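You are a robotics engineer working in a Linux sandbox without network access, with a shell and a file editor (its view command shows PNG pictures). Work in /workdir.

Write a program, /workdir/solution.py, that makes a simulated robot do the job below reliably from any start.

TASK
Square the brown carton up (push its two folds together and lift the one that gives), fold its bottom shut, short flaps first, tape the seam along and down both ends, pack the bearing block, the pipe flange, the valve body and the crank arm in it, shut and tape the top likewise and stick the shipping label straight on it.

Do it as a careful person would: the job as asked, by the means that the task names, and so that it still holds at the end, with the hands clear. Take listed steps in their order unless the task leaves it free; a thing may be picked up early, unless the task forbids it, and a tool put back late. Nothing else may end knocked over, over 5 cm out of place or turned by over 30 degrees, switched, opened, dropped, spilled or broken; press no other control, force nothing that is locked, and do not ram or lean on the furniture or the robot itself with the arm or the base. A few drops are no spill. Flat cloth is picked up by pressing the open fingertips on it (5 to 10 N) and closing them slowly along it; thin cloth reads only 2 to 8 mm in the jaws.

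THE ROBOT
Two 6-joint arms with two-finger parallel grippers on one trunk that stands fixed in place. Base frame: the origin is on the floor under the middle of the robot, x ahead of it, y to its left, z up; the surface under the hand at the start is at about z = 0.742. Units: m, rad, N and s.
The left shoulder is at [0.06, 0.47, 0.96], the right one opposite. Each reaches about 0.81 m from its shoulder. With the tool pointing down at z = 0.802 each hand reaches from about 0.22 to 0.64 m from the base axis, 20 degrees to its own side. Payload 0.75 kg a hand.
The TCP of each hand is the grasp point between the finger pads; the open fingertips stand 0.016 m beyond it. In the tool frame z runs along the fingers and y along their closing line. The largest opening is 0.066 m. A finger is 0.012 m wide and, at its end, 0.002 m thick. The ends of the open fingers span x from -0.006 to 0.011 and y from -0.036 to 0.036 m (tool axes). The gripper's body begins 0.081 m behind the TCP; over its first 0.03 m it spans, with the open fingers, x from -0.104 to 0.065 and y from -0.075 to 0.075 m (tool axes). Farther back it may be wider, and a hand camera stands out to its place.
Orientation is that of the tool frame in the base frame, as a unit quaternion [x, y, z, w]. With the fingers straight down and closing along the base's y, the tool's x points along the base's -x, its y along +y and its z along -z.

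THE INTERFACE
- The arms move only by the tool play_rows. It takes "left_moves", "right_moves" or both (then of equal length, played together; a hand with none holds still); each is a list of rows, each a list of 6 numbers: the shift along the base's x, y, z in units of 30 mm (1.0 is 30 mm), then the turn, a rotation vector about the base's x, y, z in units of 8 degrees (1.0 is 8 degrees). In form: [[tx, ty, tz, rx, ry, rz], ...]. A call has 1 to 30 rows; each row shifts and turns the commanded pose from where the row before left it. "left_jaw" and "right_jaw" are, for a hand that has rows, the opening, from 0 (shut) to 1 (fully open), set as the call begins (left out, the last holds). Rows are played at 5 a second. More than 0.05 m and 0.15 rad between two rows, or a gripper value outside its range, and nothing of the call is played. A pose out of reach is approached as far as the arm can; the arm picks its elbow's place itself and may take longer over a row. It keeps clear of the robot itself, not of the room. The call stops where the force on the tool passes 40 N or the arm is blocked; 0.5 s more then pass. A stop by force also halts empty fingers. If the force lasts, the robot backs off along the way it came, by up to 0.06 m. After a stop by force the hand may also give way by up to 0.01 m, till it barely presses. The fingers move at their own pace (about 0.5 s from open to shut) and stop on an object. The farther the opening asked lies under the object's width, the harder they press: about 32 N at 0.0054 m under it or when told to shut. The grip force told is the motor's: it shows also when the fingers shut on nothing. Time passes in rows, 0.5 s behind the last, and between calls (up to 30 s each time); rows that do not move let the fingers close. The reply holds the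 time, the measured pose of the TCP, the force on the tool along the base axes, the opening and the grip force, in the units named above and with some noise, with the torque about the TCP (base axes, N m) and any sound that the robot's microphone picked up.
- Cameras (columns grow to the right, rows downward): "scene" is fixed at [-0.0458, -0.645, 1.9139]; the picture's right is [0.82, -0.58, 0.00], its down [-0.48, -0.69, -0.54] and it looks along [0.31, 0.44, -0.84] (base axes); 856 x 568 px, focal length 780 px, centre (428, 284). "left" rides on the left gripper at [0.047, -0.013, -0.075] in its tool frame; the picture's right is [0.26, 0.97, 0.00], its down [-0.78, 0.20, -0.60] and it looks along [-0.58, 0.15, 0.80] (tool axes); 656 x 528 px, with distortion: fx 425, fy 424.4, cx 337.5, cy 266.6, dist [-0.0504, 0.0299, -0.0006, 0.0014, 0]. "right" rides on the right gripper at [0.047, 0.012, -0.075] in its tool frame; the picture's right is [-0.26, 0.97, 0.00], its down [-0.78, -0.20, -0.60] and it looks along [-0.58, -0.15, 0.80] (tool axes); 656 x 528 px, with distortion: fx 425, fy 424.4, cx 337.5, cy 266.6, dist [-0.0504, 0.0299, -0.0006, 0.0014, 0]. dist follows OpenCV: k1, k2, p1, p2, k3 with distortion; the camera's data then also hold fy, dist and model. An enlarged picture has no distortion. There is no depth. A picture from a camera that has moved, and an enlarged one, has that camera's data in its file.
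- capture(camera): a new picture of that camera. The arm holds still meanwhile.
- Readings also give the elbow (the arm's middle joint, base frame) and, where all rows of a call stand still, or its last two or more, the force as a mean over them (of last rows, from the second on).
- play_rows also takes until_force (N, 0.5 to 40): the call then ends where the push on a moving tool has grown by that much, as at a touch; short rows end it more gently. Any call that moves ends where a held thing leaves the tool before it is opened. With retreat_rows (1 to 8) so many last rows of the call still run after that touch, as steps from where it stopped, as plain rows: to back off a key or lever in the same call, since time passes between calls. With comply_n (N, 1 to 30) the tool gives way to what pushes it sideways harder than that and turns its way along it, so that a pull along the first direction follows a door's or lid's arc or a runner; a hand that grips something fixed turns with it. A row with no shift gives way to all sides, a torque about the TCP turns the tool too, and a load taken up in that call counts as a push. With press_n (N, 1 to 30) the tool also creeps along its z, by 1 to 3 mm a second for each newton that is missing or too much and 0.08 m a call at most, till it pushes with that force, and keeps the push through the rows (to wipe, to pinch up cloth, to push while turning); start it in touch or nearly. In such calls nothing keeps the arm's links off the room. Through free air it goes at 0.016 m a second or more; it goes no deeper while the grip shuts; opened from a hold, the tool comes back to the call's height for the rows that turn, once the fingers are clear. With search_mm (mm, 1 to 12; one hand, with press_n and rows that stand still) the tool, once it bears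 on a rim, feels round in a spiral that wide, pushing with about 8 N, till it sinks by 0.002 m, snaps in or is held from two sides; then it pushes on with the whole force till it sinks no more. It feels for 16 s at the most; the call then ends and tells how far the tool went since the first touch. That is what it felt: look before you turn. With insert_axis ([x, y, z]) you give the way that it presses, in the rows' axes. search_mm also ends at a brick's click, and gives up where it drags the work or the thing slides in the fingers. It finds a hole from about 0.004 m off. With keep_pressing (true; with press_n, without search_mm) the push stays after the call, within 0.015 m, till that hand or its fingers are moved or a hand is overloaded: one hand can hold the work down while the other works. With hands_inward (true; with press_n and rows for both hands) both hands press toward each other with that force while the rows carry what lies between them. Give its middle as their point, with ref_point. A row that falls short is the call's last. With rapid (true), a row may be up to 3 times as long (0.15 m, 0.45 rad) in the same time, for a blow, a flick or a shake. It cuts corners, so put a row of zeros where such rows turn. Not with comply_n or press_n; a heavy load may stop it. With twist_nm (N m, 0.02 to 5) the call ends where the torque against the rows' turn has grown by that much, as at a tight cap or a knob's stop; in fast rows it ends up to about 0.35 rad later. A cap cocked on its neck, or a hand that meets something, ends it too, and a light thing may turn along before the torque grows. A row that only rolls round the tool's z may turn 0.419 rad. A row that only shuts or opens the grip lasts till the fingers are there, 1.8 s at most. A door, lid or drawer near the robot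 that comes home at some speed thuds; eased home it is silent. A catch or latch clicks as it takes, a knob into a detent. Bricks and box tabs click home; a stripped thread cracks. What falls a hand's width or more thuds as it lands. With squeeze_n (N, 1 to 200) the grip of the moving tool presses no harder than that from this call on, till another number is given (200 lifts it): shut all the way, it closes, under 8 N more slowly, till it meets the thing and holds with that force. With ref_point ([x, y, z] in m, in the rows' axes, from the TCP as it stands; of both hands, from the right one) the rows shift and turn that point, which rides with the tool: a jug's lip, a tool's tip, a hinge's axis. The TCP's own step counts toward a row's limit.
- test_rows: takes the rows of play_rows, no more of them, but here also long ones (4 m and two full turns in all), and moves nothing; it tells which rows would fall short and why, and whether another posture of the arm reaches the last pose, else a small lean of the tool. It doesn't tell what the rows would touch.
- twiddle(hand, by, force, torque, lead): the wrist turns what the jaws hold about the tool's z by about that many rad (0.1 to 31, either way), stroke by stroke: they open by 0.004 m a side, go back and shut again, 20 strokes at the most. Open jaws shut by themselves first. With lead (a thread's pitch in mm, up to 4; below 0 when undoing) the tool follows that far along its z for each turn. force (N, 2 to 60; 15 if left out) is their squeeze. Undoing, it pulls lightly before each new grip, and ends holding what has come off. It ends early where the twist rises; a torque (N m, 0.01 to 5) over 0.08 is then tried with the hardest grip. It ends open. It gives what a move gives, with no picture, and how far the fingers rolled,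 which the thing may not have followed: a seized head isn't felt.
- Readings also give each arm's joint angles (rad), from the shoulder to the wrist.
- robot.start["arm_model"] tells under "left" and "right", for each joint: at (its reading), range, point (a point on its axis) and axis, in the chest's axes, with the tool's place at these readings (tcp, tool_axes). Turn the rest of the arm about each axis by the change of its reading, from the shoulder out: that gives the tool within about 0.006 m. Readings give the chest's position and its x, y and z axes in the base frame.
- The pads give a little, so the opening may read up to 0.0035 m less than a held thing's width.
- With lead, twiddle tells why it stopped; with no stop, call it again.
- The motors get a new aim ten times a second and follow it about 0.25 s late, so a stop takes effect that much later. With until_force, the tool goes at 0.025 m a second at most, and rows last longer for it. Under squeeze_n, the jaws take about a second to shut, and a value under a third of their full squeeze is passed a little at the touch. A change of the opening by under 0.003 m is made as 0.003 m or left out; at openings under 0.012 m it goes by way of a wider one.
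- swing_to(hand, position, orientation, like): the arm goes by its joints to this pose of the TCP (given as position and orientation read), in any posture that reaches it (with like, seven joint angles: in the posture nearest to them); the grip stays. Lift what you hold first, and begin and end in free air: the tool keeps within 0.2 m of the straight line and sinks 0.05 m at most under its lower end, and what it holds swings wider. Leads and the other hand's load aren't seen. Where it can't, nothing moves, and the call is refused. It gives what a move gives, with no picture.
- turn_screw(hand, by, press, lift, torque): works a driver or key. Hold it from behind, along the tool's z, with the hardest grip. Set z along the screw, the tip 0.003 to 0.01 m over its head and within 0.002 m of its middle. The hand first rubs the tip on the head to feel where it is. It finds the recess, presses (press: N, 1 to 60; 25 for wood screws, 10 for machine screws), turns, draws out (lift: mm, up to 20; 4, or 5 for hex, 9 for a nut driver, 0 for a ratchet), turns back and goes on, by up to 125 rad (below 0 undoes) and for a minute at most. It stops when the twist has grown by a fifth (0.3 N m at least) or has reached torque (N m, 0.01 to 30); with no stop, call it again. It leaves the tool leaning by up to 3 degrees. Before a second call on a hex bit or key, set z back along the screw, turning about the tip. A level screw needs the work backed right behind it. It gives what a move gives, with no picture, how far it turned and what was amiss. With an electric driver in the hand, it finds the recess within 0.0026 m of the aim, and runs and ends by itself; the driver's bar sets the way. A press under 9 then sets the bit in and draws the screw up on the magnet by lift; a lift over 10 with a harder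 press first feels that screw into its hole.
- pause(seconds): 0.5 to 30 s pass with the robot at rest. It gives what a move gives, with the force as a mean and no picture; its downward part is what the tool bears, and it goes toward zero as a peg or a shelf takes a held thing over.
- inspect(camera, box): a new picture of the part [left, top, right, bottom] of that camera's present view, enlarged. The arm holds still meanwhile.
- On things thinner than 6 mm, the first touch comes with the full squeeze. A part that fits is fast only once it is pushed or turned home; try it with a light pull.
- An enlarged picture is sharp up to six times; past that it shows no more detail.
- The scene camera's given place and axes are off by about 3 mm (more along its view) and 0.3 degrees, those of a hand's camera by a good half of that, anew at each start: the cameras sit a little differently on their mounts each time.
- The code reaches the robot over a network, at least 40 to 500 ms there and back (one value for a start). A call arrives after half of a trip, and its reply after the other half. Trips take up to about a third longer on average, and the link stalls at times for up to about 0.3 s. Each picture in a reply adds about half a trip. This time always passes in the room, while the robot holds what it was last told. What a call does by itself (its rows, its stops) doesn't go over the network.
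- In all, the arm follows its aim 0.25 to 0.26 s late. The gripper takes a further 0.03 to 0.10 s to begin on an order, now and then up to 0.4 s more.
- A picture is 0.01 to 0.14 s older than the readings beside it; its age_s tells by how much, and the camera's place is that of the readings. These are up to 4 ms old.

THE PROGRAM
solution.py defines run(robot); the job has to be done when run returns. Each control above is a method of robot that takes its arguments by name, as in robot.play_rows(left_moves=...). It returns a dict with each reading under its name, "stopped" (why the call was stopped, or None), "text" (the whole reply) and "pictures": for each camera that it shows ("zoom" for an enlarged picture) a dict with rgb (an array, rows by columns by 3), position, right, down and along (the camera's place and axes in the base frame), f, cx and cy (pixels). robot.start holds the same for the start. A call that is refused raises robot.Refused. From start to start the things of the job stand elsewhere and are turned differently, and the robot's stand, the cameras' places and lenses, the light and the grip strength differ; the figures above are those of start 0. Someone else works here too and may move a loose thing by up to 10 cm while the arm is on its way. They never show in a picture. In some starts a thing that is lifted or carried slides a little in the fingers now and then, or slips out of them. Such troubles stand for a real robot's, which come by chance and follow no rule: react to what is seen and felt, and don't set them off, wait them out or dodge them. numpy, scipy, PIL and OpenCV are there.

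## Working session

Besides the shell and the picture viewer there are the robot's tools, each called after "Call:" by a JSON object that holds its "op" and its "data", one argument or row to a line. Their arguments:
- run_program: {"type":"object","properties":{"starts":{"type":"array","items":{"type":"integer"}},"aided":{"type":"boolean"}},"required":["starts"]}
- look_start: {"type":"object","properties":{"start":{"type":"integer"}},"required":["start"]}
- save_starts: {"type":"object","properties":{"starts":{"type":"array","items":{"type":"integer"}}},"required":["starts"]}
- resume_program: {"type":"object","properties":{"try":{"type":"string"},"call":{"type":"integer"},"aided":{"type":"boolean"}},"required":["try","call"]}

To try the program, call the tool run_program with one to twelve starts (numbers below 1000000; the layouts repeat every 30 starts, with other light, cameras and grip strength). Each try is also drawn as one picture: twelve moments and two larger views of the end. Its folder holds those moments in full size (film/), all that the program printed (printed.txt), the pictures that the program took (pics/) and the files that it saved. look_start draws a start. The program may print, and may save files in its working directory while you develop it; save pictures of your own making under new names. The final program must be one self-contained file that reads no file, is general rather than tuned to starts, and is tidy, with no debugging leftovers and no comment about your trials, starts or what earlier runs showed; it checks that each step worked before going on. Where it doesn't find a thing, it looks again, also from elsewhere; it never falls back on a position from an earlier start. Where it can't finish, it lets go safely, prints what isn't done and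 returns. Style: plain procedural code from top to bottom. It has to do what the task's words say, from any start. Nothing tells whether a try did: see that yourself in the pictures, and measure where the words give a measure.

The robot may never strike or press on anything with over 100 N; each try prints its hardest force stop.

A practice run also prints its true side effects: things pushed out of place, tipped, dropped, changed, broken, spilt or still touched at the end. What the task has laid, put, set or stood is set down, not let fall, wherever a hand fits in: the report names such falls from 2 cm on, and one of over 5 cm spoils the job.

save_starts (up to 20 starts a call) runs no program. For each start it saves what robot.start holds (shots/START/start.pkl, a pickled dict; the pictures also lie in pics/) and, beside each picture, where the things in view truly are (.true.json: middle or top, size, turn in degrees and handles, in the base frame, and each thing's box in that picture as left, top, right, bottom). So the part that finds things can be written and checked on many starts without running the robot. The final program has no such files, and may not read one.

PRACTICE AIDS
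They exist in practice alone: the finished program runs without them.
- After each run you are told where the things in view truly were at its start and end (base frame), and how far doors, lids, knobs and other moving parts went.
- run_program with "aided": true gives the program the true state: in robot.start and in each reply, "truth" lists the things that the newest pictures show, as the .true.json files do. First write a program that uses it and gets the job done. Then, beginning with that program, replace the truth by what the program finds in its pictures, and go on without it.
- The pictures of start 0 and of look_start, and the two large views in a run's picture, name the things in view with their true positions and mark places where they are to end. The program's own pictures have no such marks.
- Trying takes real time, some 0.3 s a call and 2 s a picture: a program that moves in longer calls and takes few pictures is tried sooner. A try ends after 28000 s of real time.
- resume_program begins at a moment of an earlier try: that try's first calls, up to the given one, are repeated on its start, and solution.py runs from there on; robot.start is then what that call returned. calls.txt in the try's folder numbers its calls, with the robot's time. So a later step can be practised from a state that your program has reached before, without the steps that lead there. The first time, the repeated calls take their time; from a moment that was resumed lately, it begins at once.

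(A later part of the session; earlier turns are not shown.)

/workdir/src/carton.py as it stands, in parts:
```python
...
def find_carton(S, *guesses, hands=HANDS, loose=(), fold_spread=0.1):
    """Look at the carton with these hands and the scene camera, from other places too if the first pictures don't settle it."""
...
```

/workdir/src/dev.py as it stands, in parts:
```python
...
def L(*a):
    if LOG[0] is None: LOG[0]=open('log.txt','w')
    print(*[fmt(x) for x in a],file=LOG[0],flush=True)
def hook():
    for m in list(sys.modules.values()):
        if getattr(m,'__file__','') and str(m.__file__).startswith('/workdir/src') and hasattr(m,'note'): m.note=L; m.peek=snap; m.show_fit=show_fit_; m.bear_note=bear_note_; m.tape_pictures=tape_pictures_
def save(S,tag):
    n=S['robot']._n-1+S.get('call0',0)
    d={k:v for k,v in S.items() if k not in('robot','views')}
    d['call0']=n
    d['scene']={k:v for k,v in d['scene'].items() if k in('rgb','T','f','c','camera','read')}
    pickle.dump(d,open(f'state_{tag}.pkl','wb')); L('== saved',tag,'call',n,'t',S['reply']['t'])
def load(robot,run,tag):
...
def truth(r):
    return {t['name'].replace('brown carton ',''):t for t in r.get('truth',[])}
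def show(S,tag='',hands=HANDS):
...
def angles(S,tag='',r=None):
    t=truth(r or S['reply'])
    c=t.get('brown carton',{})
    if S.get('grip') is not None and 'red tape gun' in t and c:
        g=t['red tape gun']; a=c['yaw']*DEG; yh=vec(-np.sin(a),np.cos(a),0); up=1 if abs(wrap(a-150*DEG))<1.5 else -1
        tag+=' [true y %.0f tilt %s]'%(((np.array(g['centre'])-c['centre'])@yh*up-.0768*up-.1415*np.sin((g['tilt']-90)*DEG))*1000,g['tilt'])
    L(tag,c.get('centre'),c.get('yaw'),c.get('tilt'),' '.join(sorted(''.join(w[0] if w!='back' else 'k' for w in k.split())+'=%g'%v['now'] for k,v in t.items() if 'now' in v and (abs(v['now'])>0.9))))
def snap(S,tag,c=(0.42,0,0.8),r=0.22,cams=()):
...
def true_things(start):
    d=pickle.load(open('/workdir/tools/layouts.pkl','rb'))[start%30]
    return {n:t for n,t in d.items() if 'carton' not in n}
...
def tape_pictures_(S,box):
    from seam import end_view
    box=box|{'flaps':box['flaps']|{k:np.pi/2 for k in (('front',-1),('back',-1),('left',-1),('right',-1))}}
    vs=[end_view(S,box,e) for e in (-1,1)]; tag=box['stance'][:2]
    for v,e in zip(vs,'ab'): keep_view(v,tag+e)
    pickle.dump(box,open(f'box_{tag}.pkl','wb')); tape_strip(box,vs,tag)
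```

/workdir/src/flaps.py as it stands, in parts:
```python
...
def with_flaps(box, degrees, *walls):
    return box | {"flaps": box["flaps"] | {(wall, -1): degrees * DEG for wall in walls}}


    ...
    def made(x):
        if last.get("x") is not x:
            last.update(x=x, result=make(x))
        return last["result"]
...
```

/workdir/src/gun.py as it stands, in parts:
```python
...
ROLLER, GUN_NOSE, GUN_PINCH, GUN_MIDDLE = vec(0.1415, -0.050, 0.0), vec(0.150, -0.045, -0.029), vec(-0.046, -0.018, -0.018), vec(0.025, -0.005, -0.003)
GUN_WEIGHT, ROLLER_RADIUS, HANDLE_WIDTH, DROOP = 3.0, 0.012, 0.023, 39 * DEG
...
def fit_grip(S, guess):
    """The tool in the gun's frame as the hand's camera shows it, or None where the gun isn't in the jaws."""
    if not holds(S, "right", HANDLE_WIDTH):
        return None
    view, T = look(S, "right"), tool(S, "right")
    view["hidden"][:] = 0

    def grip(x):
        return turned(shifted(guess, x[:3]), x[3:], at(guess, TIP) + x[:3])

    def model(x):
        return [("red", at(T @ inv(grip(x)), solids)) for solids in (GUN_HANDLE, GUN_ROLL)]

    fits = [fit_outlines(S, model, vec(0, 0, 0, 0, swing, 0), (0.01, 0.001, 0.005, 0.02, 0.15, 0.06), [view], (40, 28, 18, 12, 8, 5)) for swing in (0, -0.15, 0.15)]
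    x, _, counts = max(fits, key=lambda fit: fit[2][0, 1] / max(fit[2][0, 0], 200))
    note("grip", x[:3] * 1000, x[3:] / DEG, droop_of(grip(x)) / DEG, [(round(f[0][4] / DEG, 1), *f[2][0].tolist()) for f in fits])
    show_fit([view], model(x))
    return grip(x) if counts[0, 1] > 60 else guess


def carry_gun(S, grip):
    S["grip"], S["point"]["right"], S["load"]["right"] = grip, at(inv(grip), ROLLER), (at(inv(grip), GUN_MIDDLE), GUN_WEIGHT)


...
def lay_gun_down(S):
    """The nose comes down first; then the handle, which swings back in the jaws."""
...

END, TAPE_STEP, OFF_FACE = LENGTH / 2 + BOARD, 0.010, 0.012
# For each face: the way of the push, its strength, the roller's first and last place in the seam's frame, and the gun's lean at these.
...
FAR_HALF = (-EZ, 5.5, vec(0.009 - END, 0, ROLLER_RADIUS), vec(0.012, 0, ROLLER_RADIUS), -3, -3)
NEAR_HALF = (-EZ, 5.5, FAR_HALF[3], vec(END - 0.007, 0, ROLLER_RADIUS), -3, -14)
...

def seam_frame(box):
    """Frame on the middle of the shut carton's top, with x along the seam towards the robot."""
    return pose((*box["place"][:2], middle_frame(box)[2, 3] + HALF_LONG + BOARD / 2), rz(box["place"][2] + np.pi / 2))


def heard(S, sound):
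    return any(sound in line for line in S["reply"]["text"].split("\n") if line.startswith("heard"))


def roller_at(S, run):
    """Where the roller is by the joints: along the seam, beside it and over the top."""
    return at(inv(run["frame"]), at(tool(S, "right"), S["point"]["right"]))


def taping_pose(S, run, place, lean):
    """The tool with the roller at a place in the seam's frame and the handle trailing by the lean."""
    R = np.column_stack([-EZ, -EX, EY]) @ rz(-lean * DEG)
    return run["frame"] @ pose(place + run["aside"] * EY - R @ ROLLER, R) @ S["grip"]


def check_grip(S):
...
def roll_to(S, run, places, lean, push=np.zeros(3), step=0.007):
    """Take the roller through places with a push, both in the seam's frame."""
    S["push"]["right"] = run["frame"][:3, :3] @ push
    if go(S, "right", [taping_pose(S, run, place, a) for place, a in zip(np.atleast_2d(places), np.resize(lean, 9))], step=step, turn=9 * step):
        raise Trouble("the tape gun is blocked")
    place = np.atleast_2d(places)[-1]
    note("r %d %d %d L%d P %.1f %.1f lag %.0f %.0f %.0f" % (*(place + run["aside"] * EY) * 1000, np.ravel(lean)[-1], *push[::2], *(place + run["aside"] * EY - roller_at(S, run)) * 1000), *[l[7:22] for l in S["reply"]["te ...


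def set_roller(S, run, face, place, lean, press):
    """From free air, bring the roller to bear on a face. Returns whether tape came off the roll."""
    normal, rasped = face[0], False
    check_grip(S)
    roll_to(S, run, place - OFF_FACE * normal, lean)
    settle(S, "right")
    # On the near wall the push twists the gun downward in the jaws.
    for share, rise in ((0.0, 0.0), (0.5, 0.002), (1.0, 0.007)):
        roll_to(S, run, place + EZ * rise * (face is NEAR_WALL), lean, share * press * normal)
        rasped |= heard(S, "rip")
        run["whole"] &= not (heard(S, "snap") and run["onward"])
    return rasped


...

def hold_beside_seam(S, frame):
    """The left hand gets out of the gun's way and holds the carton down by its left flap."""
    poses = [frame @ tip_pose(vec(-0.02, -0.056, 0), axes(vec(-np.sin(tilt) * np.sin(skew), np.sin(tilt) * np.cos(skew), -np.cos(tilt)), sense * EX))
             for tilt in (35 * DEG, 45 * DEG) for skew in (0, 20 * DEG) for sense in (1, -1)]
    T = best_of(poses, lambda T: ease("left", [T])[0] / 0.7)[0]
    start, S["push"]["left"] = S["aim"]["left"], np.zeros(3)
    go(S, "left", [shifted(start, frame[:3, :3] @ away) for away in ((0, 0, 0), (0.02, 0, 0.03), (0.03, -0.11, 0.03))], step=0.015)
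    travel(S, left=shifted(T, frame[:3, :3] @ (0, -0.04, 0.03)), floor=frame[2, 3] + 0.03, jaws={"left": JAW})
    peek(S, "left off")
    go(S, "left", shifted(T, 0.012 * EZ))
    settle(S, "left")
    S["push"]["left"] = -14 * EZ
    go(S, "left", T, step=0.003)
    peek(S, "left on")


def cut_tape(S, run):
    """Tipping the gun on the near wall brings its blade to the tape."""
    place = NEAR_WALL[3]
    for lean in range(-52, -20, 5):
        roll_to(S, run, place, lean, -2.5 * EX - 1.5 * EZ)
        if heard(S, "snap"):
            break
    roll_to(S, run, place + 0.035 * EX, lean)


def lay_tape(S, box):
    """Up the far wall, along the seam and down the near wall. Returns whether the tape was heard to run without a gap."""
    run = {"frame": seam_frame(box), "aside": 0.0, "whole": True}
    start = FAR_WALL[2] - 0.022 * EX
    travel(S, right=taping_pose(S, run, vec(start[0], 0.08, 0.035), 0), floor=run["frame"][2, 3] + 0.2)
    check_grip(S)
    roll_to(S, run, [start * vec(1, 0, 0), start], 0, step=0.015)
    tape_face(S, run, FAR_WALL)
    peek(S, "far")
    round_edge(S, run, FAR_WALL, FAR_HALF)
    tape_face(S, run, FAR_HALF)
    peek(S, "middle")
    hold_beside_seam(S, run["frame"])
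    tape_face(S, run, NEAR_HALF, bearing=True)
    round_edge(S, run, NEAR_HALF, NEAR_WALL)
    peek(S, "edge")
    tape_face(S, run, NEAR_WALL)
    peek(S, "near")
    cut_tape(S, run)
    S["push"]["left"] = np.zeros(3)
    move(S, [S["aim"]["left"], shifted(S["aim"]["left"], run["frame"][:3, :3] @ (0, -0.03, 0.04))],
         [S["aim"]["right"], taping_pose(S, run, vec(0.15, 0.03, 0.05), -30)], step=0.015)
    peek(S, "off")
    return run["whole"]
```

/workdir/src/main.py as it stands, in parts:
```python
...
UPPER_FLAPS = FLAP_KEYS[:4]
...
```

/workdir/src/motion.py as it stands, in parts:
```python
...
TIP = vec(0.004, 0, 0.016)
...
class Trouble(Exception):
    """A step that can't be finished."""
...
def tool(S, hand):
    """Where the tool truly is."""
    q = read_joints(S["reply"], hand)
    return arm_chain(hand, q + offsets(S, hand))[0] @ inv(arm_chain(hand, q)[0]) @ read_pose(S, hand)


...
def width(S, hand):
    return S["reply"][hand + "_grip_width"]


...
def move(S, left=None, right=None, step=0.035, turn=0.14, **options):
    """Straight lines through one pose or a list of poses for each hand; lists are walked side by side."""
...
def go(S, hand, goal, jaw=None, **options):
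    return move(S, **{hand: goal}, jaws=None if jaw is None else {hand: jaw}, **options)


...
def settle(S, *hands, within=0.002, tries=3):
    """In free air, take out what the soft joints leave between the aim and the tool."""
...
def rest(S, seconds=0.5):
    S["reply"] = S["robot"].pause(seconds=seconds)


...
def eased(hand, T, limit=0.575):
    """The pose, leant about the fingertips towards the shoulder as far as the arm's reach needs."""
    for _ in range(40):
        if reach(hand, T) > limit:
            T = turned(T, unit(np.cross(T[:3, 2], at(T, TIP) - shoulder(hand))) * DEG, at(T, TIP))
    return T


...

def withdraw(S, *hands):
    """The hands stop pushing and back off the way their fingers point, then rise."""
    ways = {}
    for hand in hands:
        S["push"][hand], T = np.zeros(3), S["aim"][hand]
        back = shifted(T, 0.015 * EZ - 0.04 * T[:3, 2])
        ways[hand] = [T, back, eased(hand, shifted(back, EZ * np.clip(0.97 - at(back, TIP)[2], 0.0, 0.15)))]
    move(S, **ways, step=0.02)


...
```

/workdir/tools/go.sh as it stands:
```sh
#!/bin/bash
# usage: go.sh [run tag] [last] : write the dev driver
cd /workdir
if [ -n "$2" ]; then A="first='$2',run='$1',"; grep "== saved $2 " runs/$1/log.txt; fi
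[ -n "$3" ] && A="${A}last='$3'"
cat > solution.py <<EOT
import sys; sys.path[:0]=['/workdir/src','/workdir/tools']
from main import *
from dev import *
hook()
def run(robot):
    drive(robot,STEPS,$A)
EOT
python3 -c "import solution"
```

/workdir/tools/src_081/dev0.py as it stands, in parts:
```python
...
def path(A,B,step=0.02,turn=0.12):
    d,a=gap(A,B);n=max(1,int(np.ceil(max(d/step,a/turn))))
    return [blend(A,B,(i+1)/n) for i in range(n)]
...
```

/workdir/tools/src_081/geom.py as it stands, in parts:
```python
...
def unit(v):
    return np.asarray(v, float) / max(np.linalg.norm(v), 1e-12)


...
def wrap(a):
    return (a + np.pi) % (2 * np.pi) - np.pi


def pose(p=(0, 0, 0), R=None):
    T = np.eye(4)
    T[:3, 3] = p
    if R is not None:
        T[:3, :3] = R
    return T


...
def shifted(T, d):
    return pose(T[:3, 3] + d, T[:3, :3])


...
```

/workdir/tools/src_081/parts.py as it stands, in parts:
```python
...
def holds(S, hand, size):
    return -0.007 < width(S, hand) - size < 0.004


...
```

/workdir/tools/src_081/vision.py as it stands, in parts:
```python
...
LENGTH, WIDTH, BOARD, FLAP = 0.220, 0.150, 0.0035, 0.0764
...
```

```bash
cd /workdir; grep "^held" runs/085_start1/log.txt | cut -c1-100; cat > solution.py <<'E'
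import sys; sys.path[:0]=['/workdir/src','/workdir/tools']
from main import *
from dev import *
hook()
import gun
def run(robot):
    S=load(robot,'091_start1','edge'); box=S['box']; run=S['run']; run['aside']=-.014
    F=run['frame']; snap(S,'a')
    def true():
        t=truth(S['reply']); g=t['red tape gun']; c=t['brown carton']
        a=c['yaw']*DEG; yh=vec(-np.sin(a),np.cos(a),0); d=np.array(g['centre'])-c['centre']; dy=wrap((g['yaw']-c['yaw']+180)*DEG)
        return 'y %.0f yaw %.0f dz %.0f'%((d@yh-.0768-.15*np.sin(dy))*1000,dy/DEG,(g['centre'][2]-(tool(S,'right')@inv(S['grip']))[2,3])*1000)
    def to(x,z,lean,cant,fx,fz,step=.007):
        R=rz(cant*DEG)@np.column_stack([-EZ,-EX,EY])@rz(-lean*DEG); p=vec(x,run['aside'],z)
        S['push']['right']=F[:3,:3]@vec(fx,0,fz)
        go(S,'right',F@pose(p-R@ROLLER,R)@S['grip'],step=step)
        s=[l for l in S["reply"]["text"].split("\n") if l.startswith("heard")]
        return '%s z%.0f w%.1f %s lag %s'%(s,z*1000,width(S,'right')*1000,true(),((p-roller_at(S,run))*1000).round(0))
    def fit(tag):
        rest(S); g=fit_grip(S,S['grip']); G=inv(F)@tool(S,'right')@inv(g); L(tag,at(G,ROLLER)*1000); snap(S,'n',c=at(F,(END,0,0)),r=.12); return g
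    l0,l1,cant,f=-78,-70,0,3.8
    to(END+.024,-.004,l0,cant,0,0); carry_gun(S,fit('before')); to(END+.024,-.004,l0,cant,0,0); settle(S,'right')
    for share in (0,.5,1): L(to(END+.012,-.004,l0,cant,-f*share,0))
    fit('on')
    for s in np.linspace(0,1,13)[1:]:
        L('  ',to(END+.012,-.004-.06*s,l0+(l1-l0)*s,cant,-f,-1.0))
    fit('low')
    cut_tape(S,run)
    S["push"]["left"] = np.zeros(3)
    move(S, [S["aim"]["left"], shifted(S["aim"]["left"], run["frame"][:3, :3] @ (0, -0.03, 0.04))],
         [S["aim"]["right"], taping_pose(S, run, vec(0.15, 0.03, 0.05), -30)], step=0.015)
    lay_gun_down(S)
    box = find_carton(S, box, loose=UPPER_FLAPS[::2]); S['box']=with_flaps(box,90,*WALLS)
    tape_pictures_(S,box); save(S,'tape1')
E
python3 -c "import solution"
```

```text
held [6.4783, 0.3405, 1.8514, -6.611, -1.0813, 15.6084]
held [0.419, 0.007, 0.868] 148.0 90 fbf=90.3 ftf=1.8 kbf=90.4 kw=92.4 lbf=90.8 rbf=93.4 rw=87.6
```

Call:
{"op": "resume_program", "data": {
  "try": "091_start1",
  "call": 302,
  "aided": true
}}

```text
start 1: the program ran to its end; ended at 608 s after 62 calls; force stops 0; side effects: none; picture: runs/092_start1/film.png
truly, at the start (base frame, m): brown carton middle [0.473, 0.07, 0.744], turned -94.0 degrees; bearing block middle [0.339, 0.483, 0.754], turned -94.0 degrees; brown carton inside top [0.428, 0.073, 0.82], turned -94.0 degrees; pipe flange middle [0.317, -0.331, 0.756], turned 78.0 degrees; valve body middle [0.346, 0.31, 0.757], turned 95.0 degrees; crank arm middle [0.289, -0.498, 0.752], turned 91.0 degrees; shipping label middle [0.474, 0.306, 0.815], turned -95.0 degrees; brown carton back bottom flap middle [0.373, -0.073, 0.753], turned to 0.0 degrees (shut 90.0, open 0.0); brown carton back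 wall middle [0.462, -0.08, 0.753], turned to 178.0 degrees (shut 90.0, open 0.0); brown carton front bottom flap middle [0.384, 0.076, 0.744], turned to 0.0 degrees (shut 90.0, open 0.0); brown carton back top flap middle [0.55, -0.086, 0.753], turned to 0.0 degrees (shut 90.0, open 0.0); label feeder middle [0.5, 0.304, 0.777], turned -95.0 degrees; brown carton left bottom flap middle [0.39, 0.111, 0.75], turned to 0.0 degrees (shut 90.0, open 0.0); brown carton left wall middle [0.475, 0.105, 0.75], turned to 2.0 degrees (shut 90.0, open 0.0); brown carton front top flap middle [0.561, 0.063, 0.744], turned to 0.0 degrees (shut 90.0, open 0.0); brown carton left top flap middle [0.56, 0.099, 0.75], turned to 0.0 degrees (shut 90.0, open 0.0)
truly, at the end (base frame, m): brown carton middle [0.416, 0.016, 0.868], turned 143.0 degrees; bearing block middle [0.339, 0.483, 0.754], turned -94.0 degrees; brown carton inside top [0.369, -0.045, 0.913], turned 143.0 degrees; pipe flange middle [0.317, -0.331, 0.756], turned 78.0 degrees; valve body middle [0.346, 0.31, 0.757], turned 95.0 degrees; crank arm middle [0.289, -0.498, 0.752], turned 91.0 degrees; shipping label middle [0.474, 0.306, 0.815], turned -95.0 degrees; brown carton right bottom flap middle [0.307, 0.001, 0.913], turned to 93.1 degrees (shut 90.0, open 0.0); brown carton right wall middle [0.278, 0.025, 0.868], turned to 87.8 degrees (shut 90.0, open 0.0); brown carton back bottom flap middle [0.341, -0.072, 0.919], turned to 89.9 degrees (shut 90.0, open 0.0); brown carton front bottom flap middle [0.393, -0.014, 0.919], turned to 90.3 degrees (shut 90.0, open 0.0); brown carton right top flap middle [0.278, 0.025, 0.784], turned to -0.0 degrees (shut 90.0, open 0.0); brown carton back wall middle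 [0.318, -0.103, 0.868], turned to 92.2 degrees (shut 90.0, open 0.0); brown carton left bottom flap middle [0.426, -0.087, 0.915], turned to 90.0 degrees (shut 90.0, open 0.0); brown carton back top flap middle [0.318, -0.102, 0.78], turned to 0.8 degrees (shut 90.0, open 0.0); brown carton front top flap middle [0.415, 0.015, 0.78], turned to 1.4 degrees (shut 90.0, open 0.0)
truly, parts that move: brown carton back bottom flap turns from 90 (shut) to 0 (open) degrees: 0 at the start, 0 to 90.4 on the way, 89.9 at the end; brown carton back wall turns from 90 (shut) to 0 (open) degrees: 178 at the start, 92.2 to 178 on the way, 92.2 at the end; brown carton front bottom flap turns from 90 (shut) to 0 (open) degrees: 0 at the start, 0 to 90.4 on the way, 90.3 at the end; brown carton back top flap turns from 90 (shut) to 0 (open) degrees: 0 at the start, -0.1 to 1.5 on the way, 0.8 at the end; brown carton left bottom flap turns from 90 (shut) to 0 (open) degrees: 0 at the start, 0 to 90.9 on the way, 90 at the end; brown carton left wall turns from 90 (shut) to 0 (open) degrees: 2 at the start, 2 to 87.8 on the way, 87.8 at the end; brown carton front top flap turns from 90 (shut) to 0 (open) degrees: 0 at the start, 0 to 1.4 on the way, 1.4 at the end; brown carton left top flap turns from 90 (shut) to 0 (open) degrees: 0 at the start, 0 to 0 on the way, -0 at the end
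```

```bash
cd /workdir; cut -c1-130 runs/092_start1/log.txt | sed 's/ fbf.*//' | grep -v "^n "; cp runs/092_start1/t_bo.png /tmp/m.png
```

```text
a [true y 21 tilt 89] [0.416, 0.007, 0.868] 143.0 90
grip [-1.0561, 0.0996, 0.2843] [-0.5407, -1.3361, 0.9075] 37.8586 [[-1.3, 279, 121], [-5.3, 329, 105], [4.1, 281, 107]]
before [138.286, -13.3586, -10.3714]
[] z-4 w21.8 y -1 yaw 5 dz -5 lag [-5.  1. -1.]
['heard: rip'] z-4 w21.8 y -1 yaw 5 dz -5 lag [-5.  0. -2.]
[] z-4 w22.3 y -1 yaw 5 dz -8 lag [-0. -1. -4.]
grip [0.4447, -0.2168, 0.1893] [-0.468, -0.6042, 3.7615] 38.4557 [[0.3, 281, 107], [-0.6, 280, 117], [6.3, 290, 114]]
on [130.7255, -16.0604, -10.5563]
   [] z-9 w22.3 y 1 yaw 4 dz -8 lag [ 1. -1. -5.]
   ['heard: rip'] z-14 w22.3 y 2 yaw 4 dz -8 lag [ 1. -2. -5.]
   [] z-19 w22.3 y 1 yaw 4 dz -8 lag [ 1. -2. -5.]
   [] z-24 w22.3 y 2 yaw 4 dz -8 lag [ 1. -2. -4.]
   ['heard: rip'] z-29 w22.7 y 5 yaw 3 dz -8 lag [ 2. -3. -2.]
   [] z-34 w22.7 y 4 yaw 3 dz -8 lag [ 3. -2. -3.]
   [] z-39 w22.9 y 8 yaw 2 dz -9 lag [ 4. -3. -4.]
   [] z-44 w22.9 y 8 yaw 2 dz -9 lag [ 4. -3. -5.]
   [] z-49 w22.9 y 8 yaw 2 dz -8 lag [ 4. -4. -6.]
   [] z-54 w23.0 y 10 yaw 1 dz -9 lag [ 7. -3. -4.]
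   [] z-59 w23.0 y 10 yaw 1 dz -10 lag [ 7. -4. -3.]
   [] z-64 w23.0 y 13 yaw 0 dz -9 lag [ 8. -3. -4.]
grip [0.6027, 0.2173, 0.3356] [-0.4529, 2.7368, 6.4907] 35.0328 [[2.3, 279, 124], [2.2, 280, 124], [2.7, 284, 128]]
low [130.7259, -3.4507, -78.7074]
r 125 -14 -54 L-52 P -2.5 -1.5 lag 15 -3 -0
r 125 -14 -54 L-47 P -2.5 -1.5 lag 16 -3 -0
r 125 -14 -54 L-42 P -2.5 -1.5 lag 12 -3 -1
r 125 -14 -54 L-37 P -2.5 -1.5 lag 9 -3 -3
r 125 -14 -54 L-32 P -2.5 -1.5 lag 6 -2 -3
r 125 -14 -54 L-27 P -2.5 -1.5 lag 3 1 -5
r 125 -14 -54 L-22 P -2.5 -1.5 lag 1 1 -8
r 160 -14 -54 L-22 P 0.0 0.0 lag -6 0 -2
grip [2.8307, 0.1269, -1.7337] [1.0866, -14.6517, 1.3345] 52.5114 [[-14.6, 399, 160], [-14.7, 399, 161], [7.3, 284, 60]]
lay 0.3383
nose [true y 286 tilt 54] [0.416, 0.016, 0.868] 143.0 90
laid [1.7403, 1.119, -0.3743, -0.3018, -0.1344, -0.9802]
laid [true y 325 tilt 1] [0.416, 0.016, 0.868] 143.0 90
carton is bottom up [0.3657, -0.046] [52.9, 87.7, 85.4, 85.9] 0.89
end view -1 1.102 [25.0, 90.0, 225.0] 0.25 [1.1097, 1.5148, 1.5]
end view 1 1.2957 [25.0, 0.0, 45.0] 0.25 [1.3688, 1.5148, 1.5]
== saved tape1 call 364 t 607.7
```

View /tmp/m.png

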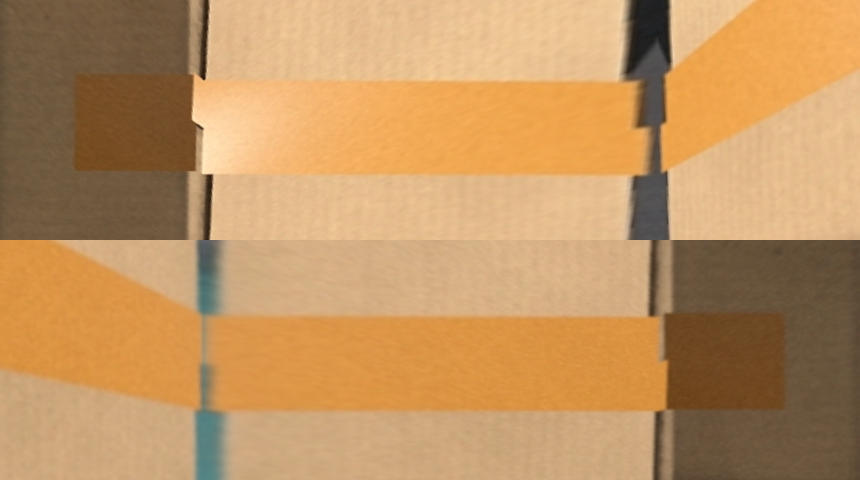

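```bash
cd /workdir
python3 - <<'E'
s=open('src/motion.py').read()
s=s.replace('''def withdraw(S, *hands):
    """The hands stop pushing and back off the way their fingers point, then rise."""
    ways = {}
    for hand in hands:
        S["push"][hand], T = np.zeros(3), S["aim"][hand]
        back = shifted(T, 0.015 * EZ - 0.04 * T[:3, 2])
        ways[hand] = [T, back, eased(hand, shifted(back, EZ * np.clip(0.97 - at(back, TIP)[2], 0.0, 0.15)))]
''','''def lift_off(S, *hands):
    """The hands stop pushing and rise straight up a little, so that they drag nothing along."""
    S["push"].update({hand: np.zeros(3) for hand in hands})
    move(S, **{hand: [shifted(S["aim"][hand], up * EZ) for up in (0.004, 0.014)] for hand in hands})


def withdraw(S, *hands):
    """The hands back off the way their fingers point, then rise."""
    lift_off(S, *hands)
    ways = {}
    for hand in hands:
        back = shifted(S["aim"][hand], -0.04 * S["aim"][hand][:3, 2])
        ways[hand] = [back, eased(hand, shifted(back, EZ * np.clip(0.97 - at(back, TIP)[2], 0.0, 0.15)))]
''')
open('src/motion.py','w').write(s)
s=open('src/gun.py').read()
i=s.index("END, TAPE_STEP, OFF_FACE"); j=s.index("def seam_frame")
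s=s[:i]+'''END, OFF_FACE, ROLL_STEP = LENGTH / 2 + BOARD, 0.012, 0.010
# The roll rasps once for each two centimetres of tape. For each face: the way and strength of the push, the roller's place
# in the seam's frame at the first and at the last stretch of tape, the gun's lean at these, and the count of stretches.
FAR_WALL = (EX, 4.5, vec(-END - ROLLER_RADIUS, 0, -0.051), vec(-END - ROLLER_RADIUS, 0, -0.011), 0, -3, 3)
TOP = (-EZ, 5.5, vec(0.009 - END, 0, ROLLER_RADIUS), vec(END - 0.009, 0, ROLLER_RADIUS), -3, -9, 12)
NEAR_WALL = (-EX, 3.4, vec(END + ROLLER_RADIUS, 0, -0.007), vec(END + ROLLER_RADIUS, 0, -0.047), -77, -70, 3)


'''+s[j:]
i=s.index("def set_roller"); j=s.index("def hold_beside_seam")
s=s[:i]+'''def spot_on(face, stretch, off=0.0):
    """The roller's place and the gun's lean at a stretch of tape, counted from nought."""
    share = stretch / (face[6] - 1)
    return face[2] + share * (face[3] - face[2]) - off * face[0], face[4] + min(share, 1.0) * (face[5] - face[4])


def set_roller(S, run, face, stretch, press):
    """From free air, bring the roller to bear on a face. Returns the sounds that this made."""
    sounds = set()
    check_grip(S)
    roll_to(S, run, *spot_on(face, stretch, OFF_FACE))
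    settle(S, "right")
    for share in (0.3, 1.0):
        roll_to(S, run, *spot_on(face, stretch), share * press * face[0])
        sounds |= {sound for sound in ("rip", "snap") if heard(S, sound)}
    return sounds


def tape_face(S, run, face, until, laid=None):
    """Roll the tape on, up to a stretch. Where the roll falls silent, the roller is beside the seam: it goes back and tries to one side."""
    ahead, aside, bearing = unit(face[3] - face[2]), run["aside"], laid is not None
    step = ROLL_STEP * (face[6] - 1) / np.linalg.norm(face[3] - face[2])
    for shift, more in ((0, 0), (-0.012, 0.5), (0.012, 0.5), (0, 1.2), (-0.024, 1.0), (0.024, 1.0)):
        stretch, drag, run["aside"] = laid or 0, 0.7, aside + shift
        sounds = set() if bearing and not more else set_roller(S, run, face, stretch, face[1] + more)
        if "rip" in sounds and laid is None:
            laid, run["whole"] = 0, run["whole"] and (face is FAR_WALL or "snap" not in sounds)
        elif sounds == {"rip"}:
            laid = max(laid - 1, 0)
        while laid is not None and laid < until and stretch < min(max(laid + 1.3, stretch - 2), face[6] - 0.9):
            stretch = min(stretch + step, face[6] - 0.9)
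            roll_to(S, run, *spot_on(face, stretch), (face[1] + more) * face[0] + drag * ahead)
            drag = np.clip(drag + (90 if ahead[0] else 150) * (spot_on(face, stretch)[0] - roller_at(S, run)) @ ahead, -1.0, 4.0)
            if heard(S, "snap"):
                break
            laid += heard(S, "rip")
        if laid == until:
            run["stretch"] = stretch
            return
        roll_to(S, run, *zip(spot_on(face, stretch, OFF_FACE), spot_on(face, laid or 0, OFF_FACE)))
    raise Trouble("the tape doesn't come off the roll")


def round_edge(S, run, before, after):
    """In free air from the end of one face to the start of the next."""
    (start, lean), (goal, next_lean) = spot_on(before, run["stretch"], OFF_FACE), spot_on(after, 0, OFF_FACE)
    roll_to(S, run, *spot_on(before, run["stretch"], 0.002))
    roll_to(S, run, [start, start + 0.85 * after[0] * ((goal - start) @ after[0]), goal], [lean, next_lean, next_lean], step=0.012)


'''+s[j:]
s=s.replace('''    start, S["push"]["left"] = S["aim"]["left"], np.zeros(3)
    go(S, "left", [shifted(start, frame[:3, :3] @ away) for away in ((0, 0, 0), (0.02, 0, 0.03), (0.03, -0.11, 0.03))], step=0.015)
''','''    lift_off(S, "left")
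    go(S, "left", [shifted(S["aim"]["left"], frame[:3, :3] @ away) for away in ((0.02, 0, 0.016), (0.03, -0.11, 0.016))], step=0.015)
''')
s=s.replace('''    place = NEAR_WALL[3]
    for lean in range(-52, -20, 5):
        roll_to(S, run, place, lean, -2.5 * EX - 1.5 * EZ)
        if heard(S, "snap"):
            break
    roll_to(S, run, place + 0.035 * EX, lean)
''','''    place = NEAR_WALL[3] - 0.008 * EZ
    check_grip(S)
    for lean in (-62, -52, -46, -41, -36, -31):
        roll_to(S, run, place, lean, -3.0 * EX - 1.0 * EZ)
        if heard(S, "snap"):
            break
    roll_to(S, run, place + 0.035 * EX, lean)
''')
s=s.replace("tape_face(S, run, FAR_WALL)","tape_face(S, run, FAR_WALL, 2)").replace("round_edge(S, run, FAR_WALL, FAR_HALF)","round_edge(S, run, FAR_WALL, TOP)")
s=s.replace("tape_face(S, run, FAR_HALF)","tape_face(S, run, TOP, 6)").replace("tape_face(S, run, NEAR_HALF, bearing=True)","tape_face(S, run, TOP, 11, laid=6)")
s=s.replace("round_edge(S, run, NEAR_HALF, NEAR_WALL)","round_edge(S, run, TOP, NEAR_WALL)").replace("tape_face(S, run, NEAR_WALL)","tape_face(S, run, NEAR_WALL, 2)")
s=s.replace('''    S["push"]["left"] = np.zeros(3)
    move(S, [S["aim"]["left"], shifted(S["aim"]["left"], run["frame"][:3, :3] @ (0, -0.03, 0.04))],
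         [S["aim"]["right"], taping_pose(S, run, vec(0.15, 0.03, 0.05), -30)], step=0.015)
''','''    roll_to(S, run, vec(0.15, 0.03, 0.05), -30, step=0.015)
    withdraw(S, "left")
''')
s=s.replace('''run = {"frame": seam_frame(box), "aside": 0.0, "whole": True}''','''run = {"frame": seam_frame(box), "aside": -0.004, "whole": True}''')
s=s.replace("min(max(laid + 1.3, stretch - 2), face[6] - 0.9)","min(laid + 1.3, face[6] - 0.9)")
s=s.replace("place = np.atleast_2d(places)[-1]\n","place = np.atleast_2d(places)[-1]\n")
s=s.replace("if not holds(S, \"right\", HANDLE_WIDTH):\n        return None","if not 0.016 < width(S, \"right\") < 0.032:\n        return None")
open('src/gun.py','w').write(s)
s=open('src/dev.py').read()
s=s.replace("""        tag+=' [true y %.0f tilt %s]'%(((np.array(g['centre'])-c['centre'])@yh*up-.0768*up-.1415*np.sin((g['tilt']-90)*DEG))*1000,g['tilt'])""",
"""        G=tool(S,'right')@inv(S['grip']); dy=wrap((g['yaw']-c['yaw']+180)*DEG+np.pi*(up<0)); flat=abs(G[2,0])<.8
        tag+=' [true y %.0f %s]'%(((np.array(g['centre'])-c['centre'])@yh*up-.0768*up-(.15*np.sin(dy) if flat else .1415*np.sin((g['tilt']-90)*DEG)))*1000,'yaw %.0f'%(dy/DEG) if flat else 'tilt %s'%g['tilt'])""")
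open('src/dev.py','w').write(s)
E
grep -n "def holds" -A4 src/*.py; tools/go.sh 085_start1 long1 over
```

```text
src/parts.py:51:def holds(S, hand, size):
src/parts.py-52-    return -0.007 < width(S, hand) - size < 0.004
src/parts.py-53-
src/parts.py-54-
src/parts.py-55-def take_part(S, name, grip):
== saved long1 call 227 t 397.8
```

Call:
{"op": "resume_program", "data": {
  "try": "085_start1",
  "call": 227,
  "aided": true
}}

```text
start 1: the program ran to its end; ended at 565 s after 119 calls; force stops 0; side effects: ct box front bottom is still touched; ct gun is still touched; picture: runs/093_start1/film.png
truly, at the start (base frame, m): brown carton middle [0.473, 0.07, 0.744], turned -94.0 degrees; bearing block middle [0.339, 0.483, 0.754], turned -94.0 degrees; brown carton inside top [0.428, 0.073, 0.82], turned -94.0 degrees; pipe flange middle [0.317, -0.331, 0.756], turned 78.0 degrees; valve body middle [0.346, 0.31, 0.757], turned 95.0 degrees; crank arm middle [0.289, -0.498, 0.752], turned 91.0 degrees; shipping label middle [0.474, 0.306, 0.815], turned -95.0 degrees; brown carton back bottom flap middle [0.373, -0.073, 0.753], turned to 0.0 degrees (shut 90.0, open 0.0); brown carton back wall middle [0.462, -0.08, 0.753], turned to 178.0 degrees (shut 90.0, open 0.0); brown carton front bottom flap middle [0.384, 0.076, 0.744], turned to 0.0 degrees (shut 90.0, open 0.0); brown carton back top flap middle [0.55, -0.086, 0.753], turned to 0.0 degrees (shut 90.0, open 0.0); label feeder middle [0.5, 0.304, 0.777], turned -95.0 degrees; brown carton left bottom flap middle [0.39, 0.111, 0.75], turned to 0.0 degrees (shut 90.0, open 0.0); brown carton left wall middle [0.475, 0.105, 0.75], turned to 2.0 degrees (shut 90.0, open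 0.0); brown carton front top flap middle [0.561, 0.063, 0.744], turned to 0.0 degrees (shut 90.0, open 0.0); brown carton left top flap middle [0.56, 0.099, 0.75], turned to 0.0 degrees (shut 90.0, open 0.0)
truly, at the end (base frame, m): brown carton middle [0.419, 0.006, 0.868], turned 148.0 degrees; bearing block middle [0.339, 0.483, 0.754], turned -94.0 degrees; brown carton inside top [0.378, -0.059, 0.913], turned 148.0 degrees; pipe flange middle [0.317, -0.331, 0.756], turned 78.0 degrees; valve body middle [0.346, 0.31, 0.757], turned 95.0 degrees; crank arm middle [0.289, -0.498, 0.752], turned 91.0 degrees; shipping label middle [0.474, 0.306, 0.815], turned -95.0 degrees; brown carton front bottom flap middle [0.398, -0.026, 0.919], turned to 90.3 degrees (shut 90.0, open 0.0); red tape gun middle [0.307, -0.045, 1.094], turned -51.0 degrees; brown carton left bottom flap middle [0.438, -0.095, 0.915], turned to 90.0 degrees (shut 90.0, open 0.0); brown carton back bottom flap middle [0.352, -0.088, 0.919], turned to 89.8 degrees (shut 90.0, open 0.0); brown carton right bottom flap middle [0.312, -0.019, 0.913], turned to 93.2 degrees (shut 90.0, open 0.0); brown carton left wall middle [0.47, -0.117, 0.868], turned to 87.7 degrees (shut 90.0, open 0.0); brown carton right wall middle [0.281, 0.002, 0.868], turned to 87.7 degrees (shut 90.0, open 0.0); brown carton back wall middle [0.332, -0.121, 0.868], turned to 92.3 degrees (shut 90.0, open 0.0); brown carton back top flap middle [0.332, -0.12, 0.78], turned to 0.8 degrees (shut 90.0, open 0.0)
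truly, parts that move: brown carton back bottom flap turns from 90 (shut) to 0 (open) degrees: 0 at the start, 0 to 90.4 on the way, 89.8 at the end; brown carton back wall turns from 90 (shut) to 0 (open) degrees: 178 at the start, 92.3 to 178 on the way, 92.3 at the end; brown carton front bottom flap turns from 90 (shut) to 0 (open) degrees: 0 at the start, 0 to 90.3 on the way, 90.3 at the end; brown carton back top flap turns from 90 (shut) to 0 (open) degrees: 0 at the start, -0.1 to 0.9 on the way, 0.8 at the end; brown carton left bottom flap turns from 90 (shut) to 0 (open) degrees: 0 at the start, 0 to 90.9 on the way, 90 at the end; brown carton left wall turns from 90 (shut) to 0 (open) degrees: 2 at the start, 2 to 87.7 on the way, 87.7 at the end; brown carton front top flap turns from 90 (shut) to 0 (open) degrees: 0 at the start, 0 to 0 on the way, 0 at the end; brown carton left top flap turns from 90 (shut) to 0 (open) degrees: 0 at the start, 0 to 0 on the way, -0 at the end
FAILED tape1 Trouble("the tape doesn't come off the roll")
```

```bash
cd /workdir; cut -c1-100 runs/093_start1/log.txt | sed 's/ fbf.*//;s/\[\[.*//' | grep -v "^n "
```

```text
spot tape gun [0.5154, -0.3812, 0.0197] 0.7763 0.9871
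raise 0.4276
swung [0.419, 0.007, 0.868] 148.0 90
stood [0.419, 0.007, 0.868] 148.0 90
grip [0.1755, -0.4134, 5.4573] [-0.3369, 3.3844, -0.1501] 35.6158 
r -147 -4 -51 L0 P 0.0 0.0 lag 3 3 2
grip [-5.1259, -0.3422, 0.8568] [0.1315, -1.503, -0.0846] 37.118 
r -137 -4 -51 L0 P 0.0 0.0 lag 2 2 1
r -125 -4 -51 L0 P 1.3 0.0 lag 4 -0 -0
r -125 -4 -51 L0 P 4.5 0.0 lag -16 -2 1 rip
r -125 -4 -40 L0 P 4.5 0.7 lag -19 -3 -0 rip
r -125 -4 -30 L-1 P 4.5 0.7 lag -19 -1 0
r -125 -4 -20 L-2 P 4.5 0.7 lag -20 -1 -0 rip
far [true y 1 tilt 88] [0.419, 0.007, 0.868] 148.0 90
r -127 -4 -20 L-2 P 0.0 0.0 lag 1 -0 -3
r -104 -4 24 L-3 P 0.0 0.0 lag 0 3 -1
grip [-2.291, -0.1534, 0.1039] [0.0843, -0.6516, -1.0821] 37.7601 
r -104 -4 24 L-3 P 0.0 0.0 lag 3 1 2
r -104 -4 12 L-3 P -0.0 -1.6 lag -2 -2 4
r -104 -4 12 L-3 P -0.0 -5.5 lag -2 -5 6 rip
r -94 -4 12 L-3 P 0.7 -5.5 lag -6 -4 6 rip
r -84 -4 12 L-3 P 0.1 -5.5 lag -1 -4 5
r -74 -4 12 L-3 P 0.0 -5.5 lag -2 -5 5 rip
r -64 -4 12 L-4 P -0.1 -5.5 lag -2 -6 5 rip
r -54 -4 12 L-4 P -0.3 -5.5 lag 1 -7 5
r -44 -4 12 L-4 P -0.1 -5.5 lag -0 -6 5 rip
r -34 -4 12 L-5 P -0.2 -5.5 lag 2 -6 5
r -24 -4 12 L-5 P -0.0 -5.5 lag -0 -4 5 rip
r -14 -4 12 L-5 P -0.0 -5.5 lag -1 -5 4
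r -4 -4 12 L-5 P -0.1 -5.5 lag 1 -5 5 rip
middle [true y 5 tilt 88] [0.419, 0.007, 0.868] 148.0 90
left off [true y 5 tilt 88] [0.419, 0.007, 0.868] 148.0 90
left on [true y 5 tilt 88] [0.419, 0.006, 0.868] 148.0 90
r 19 -4 12 L-6 P 0.7 -5.5 lag -9 -3 4 rip
r 29 -4 12 L-6 P -0.1 -5.5 lag -1 -5 4
r 39 -4 12 L-7 P -0.1 -5.5 lag 1 -5 4
r 49 -4 12 L-7 P -0.0 -5.5 lag 1 -4 4
r 59 -4 12 L-7 P 0.0 -5.5 lag 0 -5 4 rip
r 69 -4 12 L-7 P 0.1 -5.5 lag -2 -5 3
r 79 -4 12 L-8 P -0.1 -5.5 lag -1 -6 3
r 47 -4 24 L-7 P 0.0 0.0 lag -4 0 2
grip [-0.734, -0.165, 0.181] [-0.0982, -0.6897, 0.6793] 38.4574 
r 47 -16 24 L-7 P 0.0 0.0 lag -3 2 0
r 47 -16 12 L-7 P -0.0 -1.8 lag -2 -2 4
r 47 -16 12 L-7 P -0.0 -6.0 lag -2 -3 5
r 57 -16 12 L-7 P 0.7 -6.0 lag -3 -6 4
r 67 -16 12 L-7 P 0.5 -6.0 lag -5 -8 4 rip
r 77 -16 12 L-8 P 0.0 -6.0 lag 2 -8 4
r 87 -16 12 L-8 P 0.2 -6.0 lag -0 -10 4 rip
r 97 -16 12 L-8 P 0.2 -6.0 lag -4 -8 4
r 106 -16 12 L-9 P -0.2 -6.0 lag 4 -8 4
r 85 -16 24 L-8 P 0.0 0.0 lag -2 -1 -3
grip [0.0692, -0.1625, -0.0367] [-0.1224, -0.7874, 0.2952] 39.2475 
r 85 8 24 L-8 P 0.0 0.0 lag -3 2 -4
r 85 8 12 L-8 P -0.0 -1.8 lag 1 -1 3
r 85 8 12 L-8 P -0.0 -6.0 lag 1 -1 4
r 95 8 12 L-8 P 0.7 -6.0 lag -2 -5 3
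r 105 8 12 L-9 P 0.6 -6.0 lag -8 -8 8
r 106 8 12 L-9 P -0.2 -6.0 lag -8 -10 11
r 85 8 24 L-8 P 0.0 0.0 lag 1 -3 5
grip [0.0761, -0.1903, 0.0861] [-0.2145, -0.8798, 0.5084] 40.1308 
r 85 -4 24 L-8 P 0.0 0.0 lag -1 -0 4
r 85 -4 12 L-8 P -0.0 -2.0 lag 1 -5 4
r 85 -4 12 L-8 P -0.0 -6.7 lag 2 -7 4
r 95 -4 12 L-8 P 0.7 -6.7 lag -1 -8 3
r 105 -4 12 L-9 P 0.6 -6.7 lag -7 -11 7
r 106 -4 12 L-9 P -0.0 -6.7 lag -7 -12 9
r 85 -4 24 L-8 P 0.0 0.0 lag 3 -0 -1
grip [0.0584, -0.0261, 0.3287] [-0.2973, -0.9481, 0.1479] 41.0808 
r 85 -28 24 L-8 P 0.0 0.0 lag 2 -2 -1
r 85 -28 12 L-8 P -0.0 -1.9 lag 2 -5 3
r 85 -28 12 L-8 P -0.0 -6.5 lag 2 -6 4
r 95 -28 12 L-8 P 0.7 -6.5 lag -1 -8 3
r 105 -28 12 L-9 P 0.6 -6.5 lag -8 -12 11
r 106 -28 12 L-9 P -0.1 -6.5 lag -7 -11 10
r 85 -28 24 L-8 P 0.0 0.0 lag 3 -4 2
grip [0.0695, -0.1251, -0.1429] [-0.2058, -0.1322, -0.0062] 41.2143 
r 85 20 24 L-8 P 0.0 0.0 lag 4 1 -2
r 85 20 12 L-8 P -0.0 -1.9 lag -0 -4 3
r 85 20 12 L-8 P -0.0 -6.5 lag -1 -5 3
r 95 20 12 L-8 P 0.7 -6.5 lag -3 -7 3
r 105 20 12 L-9 P 0.4 -6.5 lag -8 -9 8
r 106 20 12 L-9 P -0.3 -6.5 lag -8 -11 10
r 85 20 24 L-8 P 0.0 0.0 lag -2 -4 2
!! FAILED tape1 Trouble("the tape doesn't come off the roll") 
```

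```bash
cd /workdir; python3 - <<'E'
s=open('src/gun.py').read()
i=s.index("END, OFF_FACE"); j=s.index("def seam_frame")
s=s[:i]+'''END, OFF_FACE, ROLL_STEP = LENGTH / 2 + BOARD, 0.012, 0.009
# For each face: the way and strength of the push, the roller's first and last place in the seam's frame, the gun's lean
# at these, and how often the roll rasps on the way, which it does once for each two centimetres of tape.
FAR_WALL = (EX, 4.5, vec(-END - ROLLER_RADIUS, 0, -0.052), vec(-END - ROLLER_RADIUS, 0, -0.008), 0, -3, 3)
TOP = (-EZ, 6.0, vec(0.006 - END, 0, ROLLER_RADIUS), vec(END - 0.009, 0, ROLLER_RADIUS), -3, -9, 12)
NEAR_WALL = (-EX, 3.4, vec(END + ROLLER_RADIUS, 0, -0.007), vec(END + ROLLER_RADIUS, 0, -0.050), -77, -70, 3)


'''+s[j:]
i=s.index("def spot_on"); j=s.index("def hold_beside_seam")
s=s[:i]+'''def spot_on(face, way, off=0.0):
    """The roller's place and the gun's lean some way along a face."""
    share = way / np.linalg.norm(face[3] - face[2])
    return face[2] + share * (face[3] - face[2]) - off * face[0], face[4] + share * (face[5] - face[4])


def set_roller(S, run, face, press):
    """From free air, bring the roller to bear on a face. Returns the sounds that this made."""
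    sounds = set()
    check_grip(S)
    roll_to(S, run, *spot_on(face, run["way"], OFF_FACE))
    settle(S, "right")
    for share in (0.3, 1.0):
        roll_to(S, run, *spot_on(face, run["way"]), share * press * face[0])
        sounds |= {sound for sound in ("rip", "snap") if heard(S, sound)}
    return sounds


def roll_on(S, run, face, press, until):
    """Roll while the tape comes off. Returns whether it did so all the way."""
    ahead, drag = unit(face[3] - face[2]), 0.6 * (face is not TOP)
    while run["way"] < until and run["rasps"] < face[6]:
        run["way"] = min(run["way"] + ROLL_STEP, until)
        place, lean = spot_on(face, run["way"])
        roll_to(S, run, place + run["trim"] * EY, lean, press * face[0] + drag * ahead)
        behind = place + run["aside"] * EY - roller_at(S, run)
        drag, run["trim"] = np.clip(drag + 90 * behind @ ahead, -1.0, 4.0), np.clip(run["trim"] + 0.5 * behind[1], -0.012, 0.012)
        if heard(S, "snap") or run["way"] - behind @ ahead - run["laid"] > 0.033 and not heard(S, "rip"):
            return False
        if heard(S, "rip"):
            run["laid"], run["rasps"] = run["way"] - behind @ ahead, run["rasps"] + 1
    return run["rasps"] == face[6] or until - run["laid"] < (0.024 if face is TOP else 0.012)


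def tape_face(S, run, face, share=1.0):
    """Roll the tape on over a face, or on from where it stopped. Where the roll falls silent, go back and try to one side."""
    aside, bearing = run["aside"], run["face"] is face
    if not bearing:
        run.update(face=face, way=0.0, laid=0.0, rasps=0)
    for shift, more in ((0, 0), (-0.012, 0.5), (0.012, 0.5), (0, 1.2), (-0.024, 1.0), (0.024, 1.0)):
        if more or not bearing:
            run.update(aside=aside + shift, trim=0.0)
            sounds = set_roller(S, run, face, face[1] + more)
            if run["rasps"] == 0 and "rip" in sounds:
                run.update(rasps=1, whole=run["whole"] and (face is FAR_WALL or "snap" not in sounds))
            elif sounds:
                run["rasps"] -= 1
        if run["rasps"] > 0 and roll_on(S, run, face, face[1] + more, share * np.linalg.norm(face[3] - face[2])):
            return
        back = min(run["laid"] + 0.003, run["way"])
        roll_to(S, run, *zip(spot_on(face, run["way"], OFF_FACE), spot_on(face, back, OFF_FACE)))
        run["way"] = back
    raise Trouble("the tape doesn't come off the roll")


def round_edge(S, run, after):
    """In free air from the end of one face to the start of the next."""
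    (start, lean), (goal, next_lean) = spot_on(run["face"], run["way"], OFF_FACE), spot_on(after, 0.0, OFF_FACE)
    roll_to(S, run, *spot_on(run["face"], run["way"], 0.002))
    roll_to(S, run, [start, start + 0.85 * after[0] * ((goal - start) @ after[0]), goal], [lean, next_lean, next_lean], step=0.012)


'''+s[j:]
s=s.replace("tape_face(S, run, FAR_WALL, 2)","tape_face(S, run, FAR_WALL)").replace("round_edge(S, run, FAR_WALL, TOP)","round_edge(S, run, TOP)")
s=s.replace("tape_face(S, run, TOP, 6)","tape_face(S, run, TOP, 0.55)").replace("tape_face(S, run, TOP, 11, laid=6)","tape_face(S, run, TOP)")
s=s.replace("round_edge(S, run, TOP, NEAR_WALL)","round_edge(S, run, NEAR_WALL)").replace("tape_face(S, run, NEAR_WALL, 2)","tape_face(S, run, NEAR_WALL)")
s=s.replace('''"aside": -0.004, "whole": True}''','''"face": None, "aside": -0.005, "whole": True}''')
s=s.replace('''            elif sounds:
                run["rasps"] -= 1''','''            elif sounds:
                run["rasps"] = max(run["rasps"] - 1, 1)''')
s=s.replace('''*[l[7:22] for l in S["reply"]["text"].split("\\n") if l.startswith("heard")])''','''true_side(S), *[l[7:22] for l in S["reply"]["text"].split("\\n") if l.startswith("heard")])''')
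open('src/gun.py','w').write(s)
open('src/motion.py','a').write('''

def true_side(S):
    return ""
''')
s=open('src/dev.py').read()
i=s.index("    if S.get('grip') is not None and 'red tape gun'"); j=s.index("    L(tag,c.get('centre')")
s=s[:i]+"    if c: CARTON[0]=c\n"+s[j:]
s=s.replace("m.tape_pictures=tape_pictures_","m.tape_pictures=tape_pictures_; m.true_side=true_side_")
s+='''
CARTON=[None]
def true_side_(S):
    t=truth(S['reply']); g=t.get('red tape gun'); c=t.get('brown carton') or CARTON[0]
    if not g or not c: return '?'
    a=c['yaw']*DEG; yh=vec(-np.sin(a),np.cos(a),0); up=1 if abs(wrap(a-150*DEG))<1.5 else -1
    G=tool(S,'right')@inv(S['grip']); dy=wrap((g['yaw']-c['yaw']+180)*DEG+np.pi*(up<0)); flat=abs(G[2,0])<.8
    return '[y %.0f %s]'%(((np.array(g['centre'])-c['centre'])@yh*up-.0768*up-(.15*np.sin(dy) if flat else .1415*np.sin((g['tilt']-90)*DEG)))*1000,'yaw %.0f'%(dy/DEG) if flat else 't%s'%g['tilt'])
'''
open('src/dev.py','w').write(s)
E
tools/go.sh 085_start1 long1 over
```

```text
== saved long1 call 227 t 397.8
```

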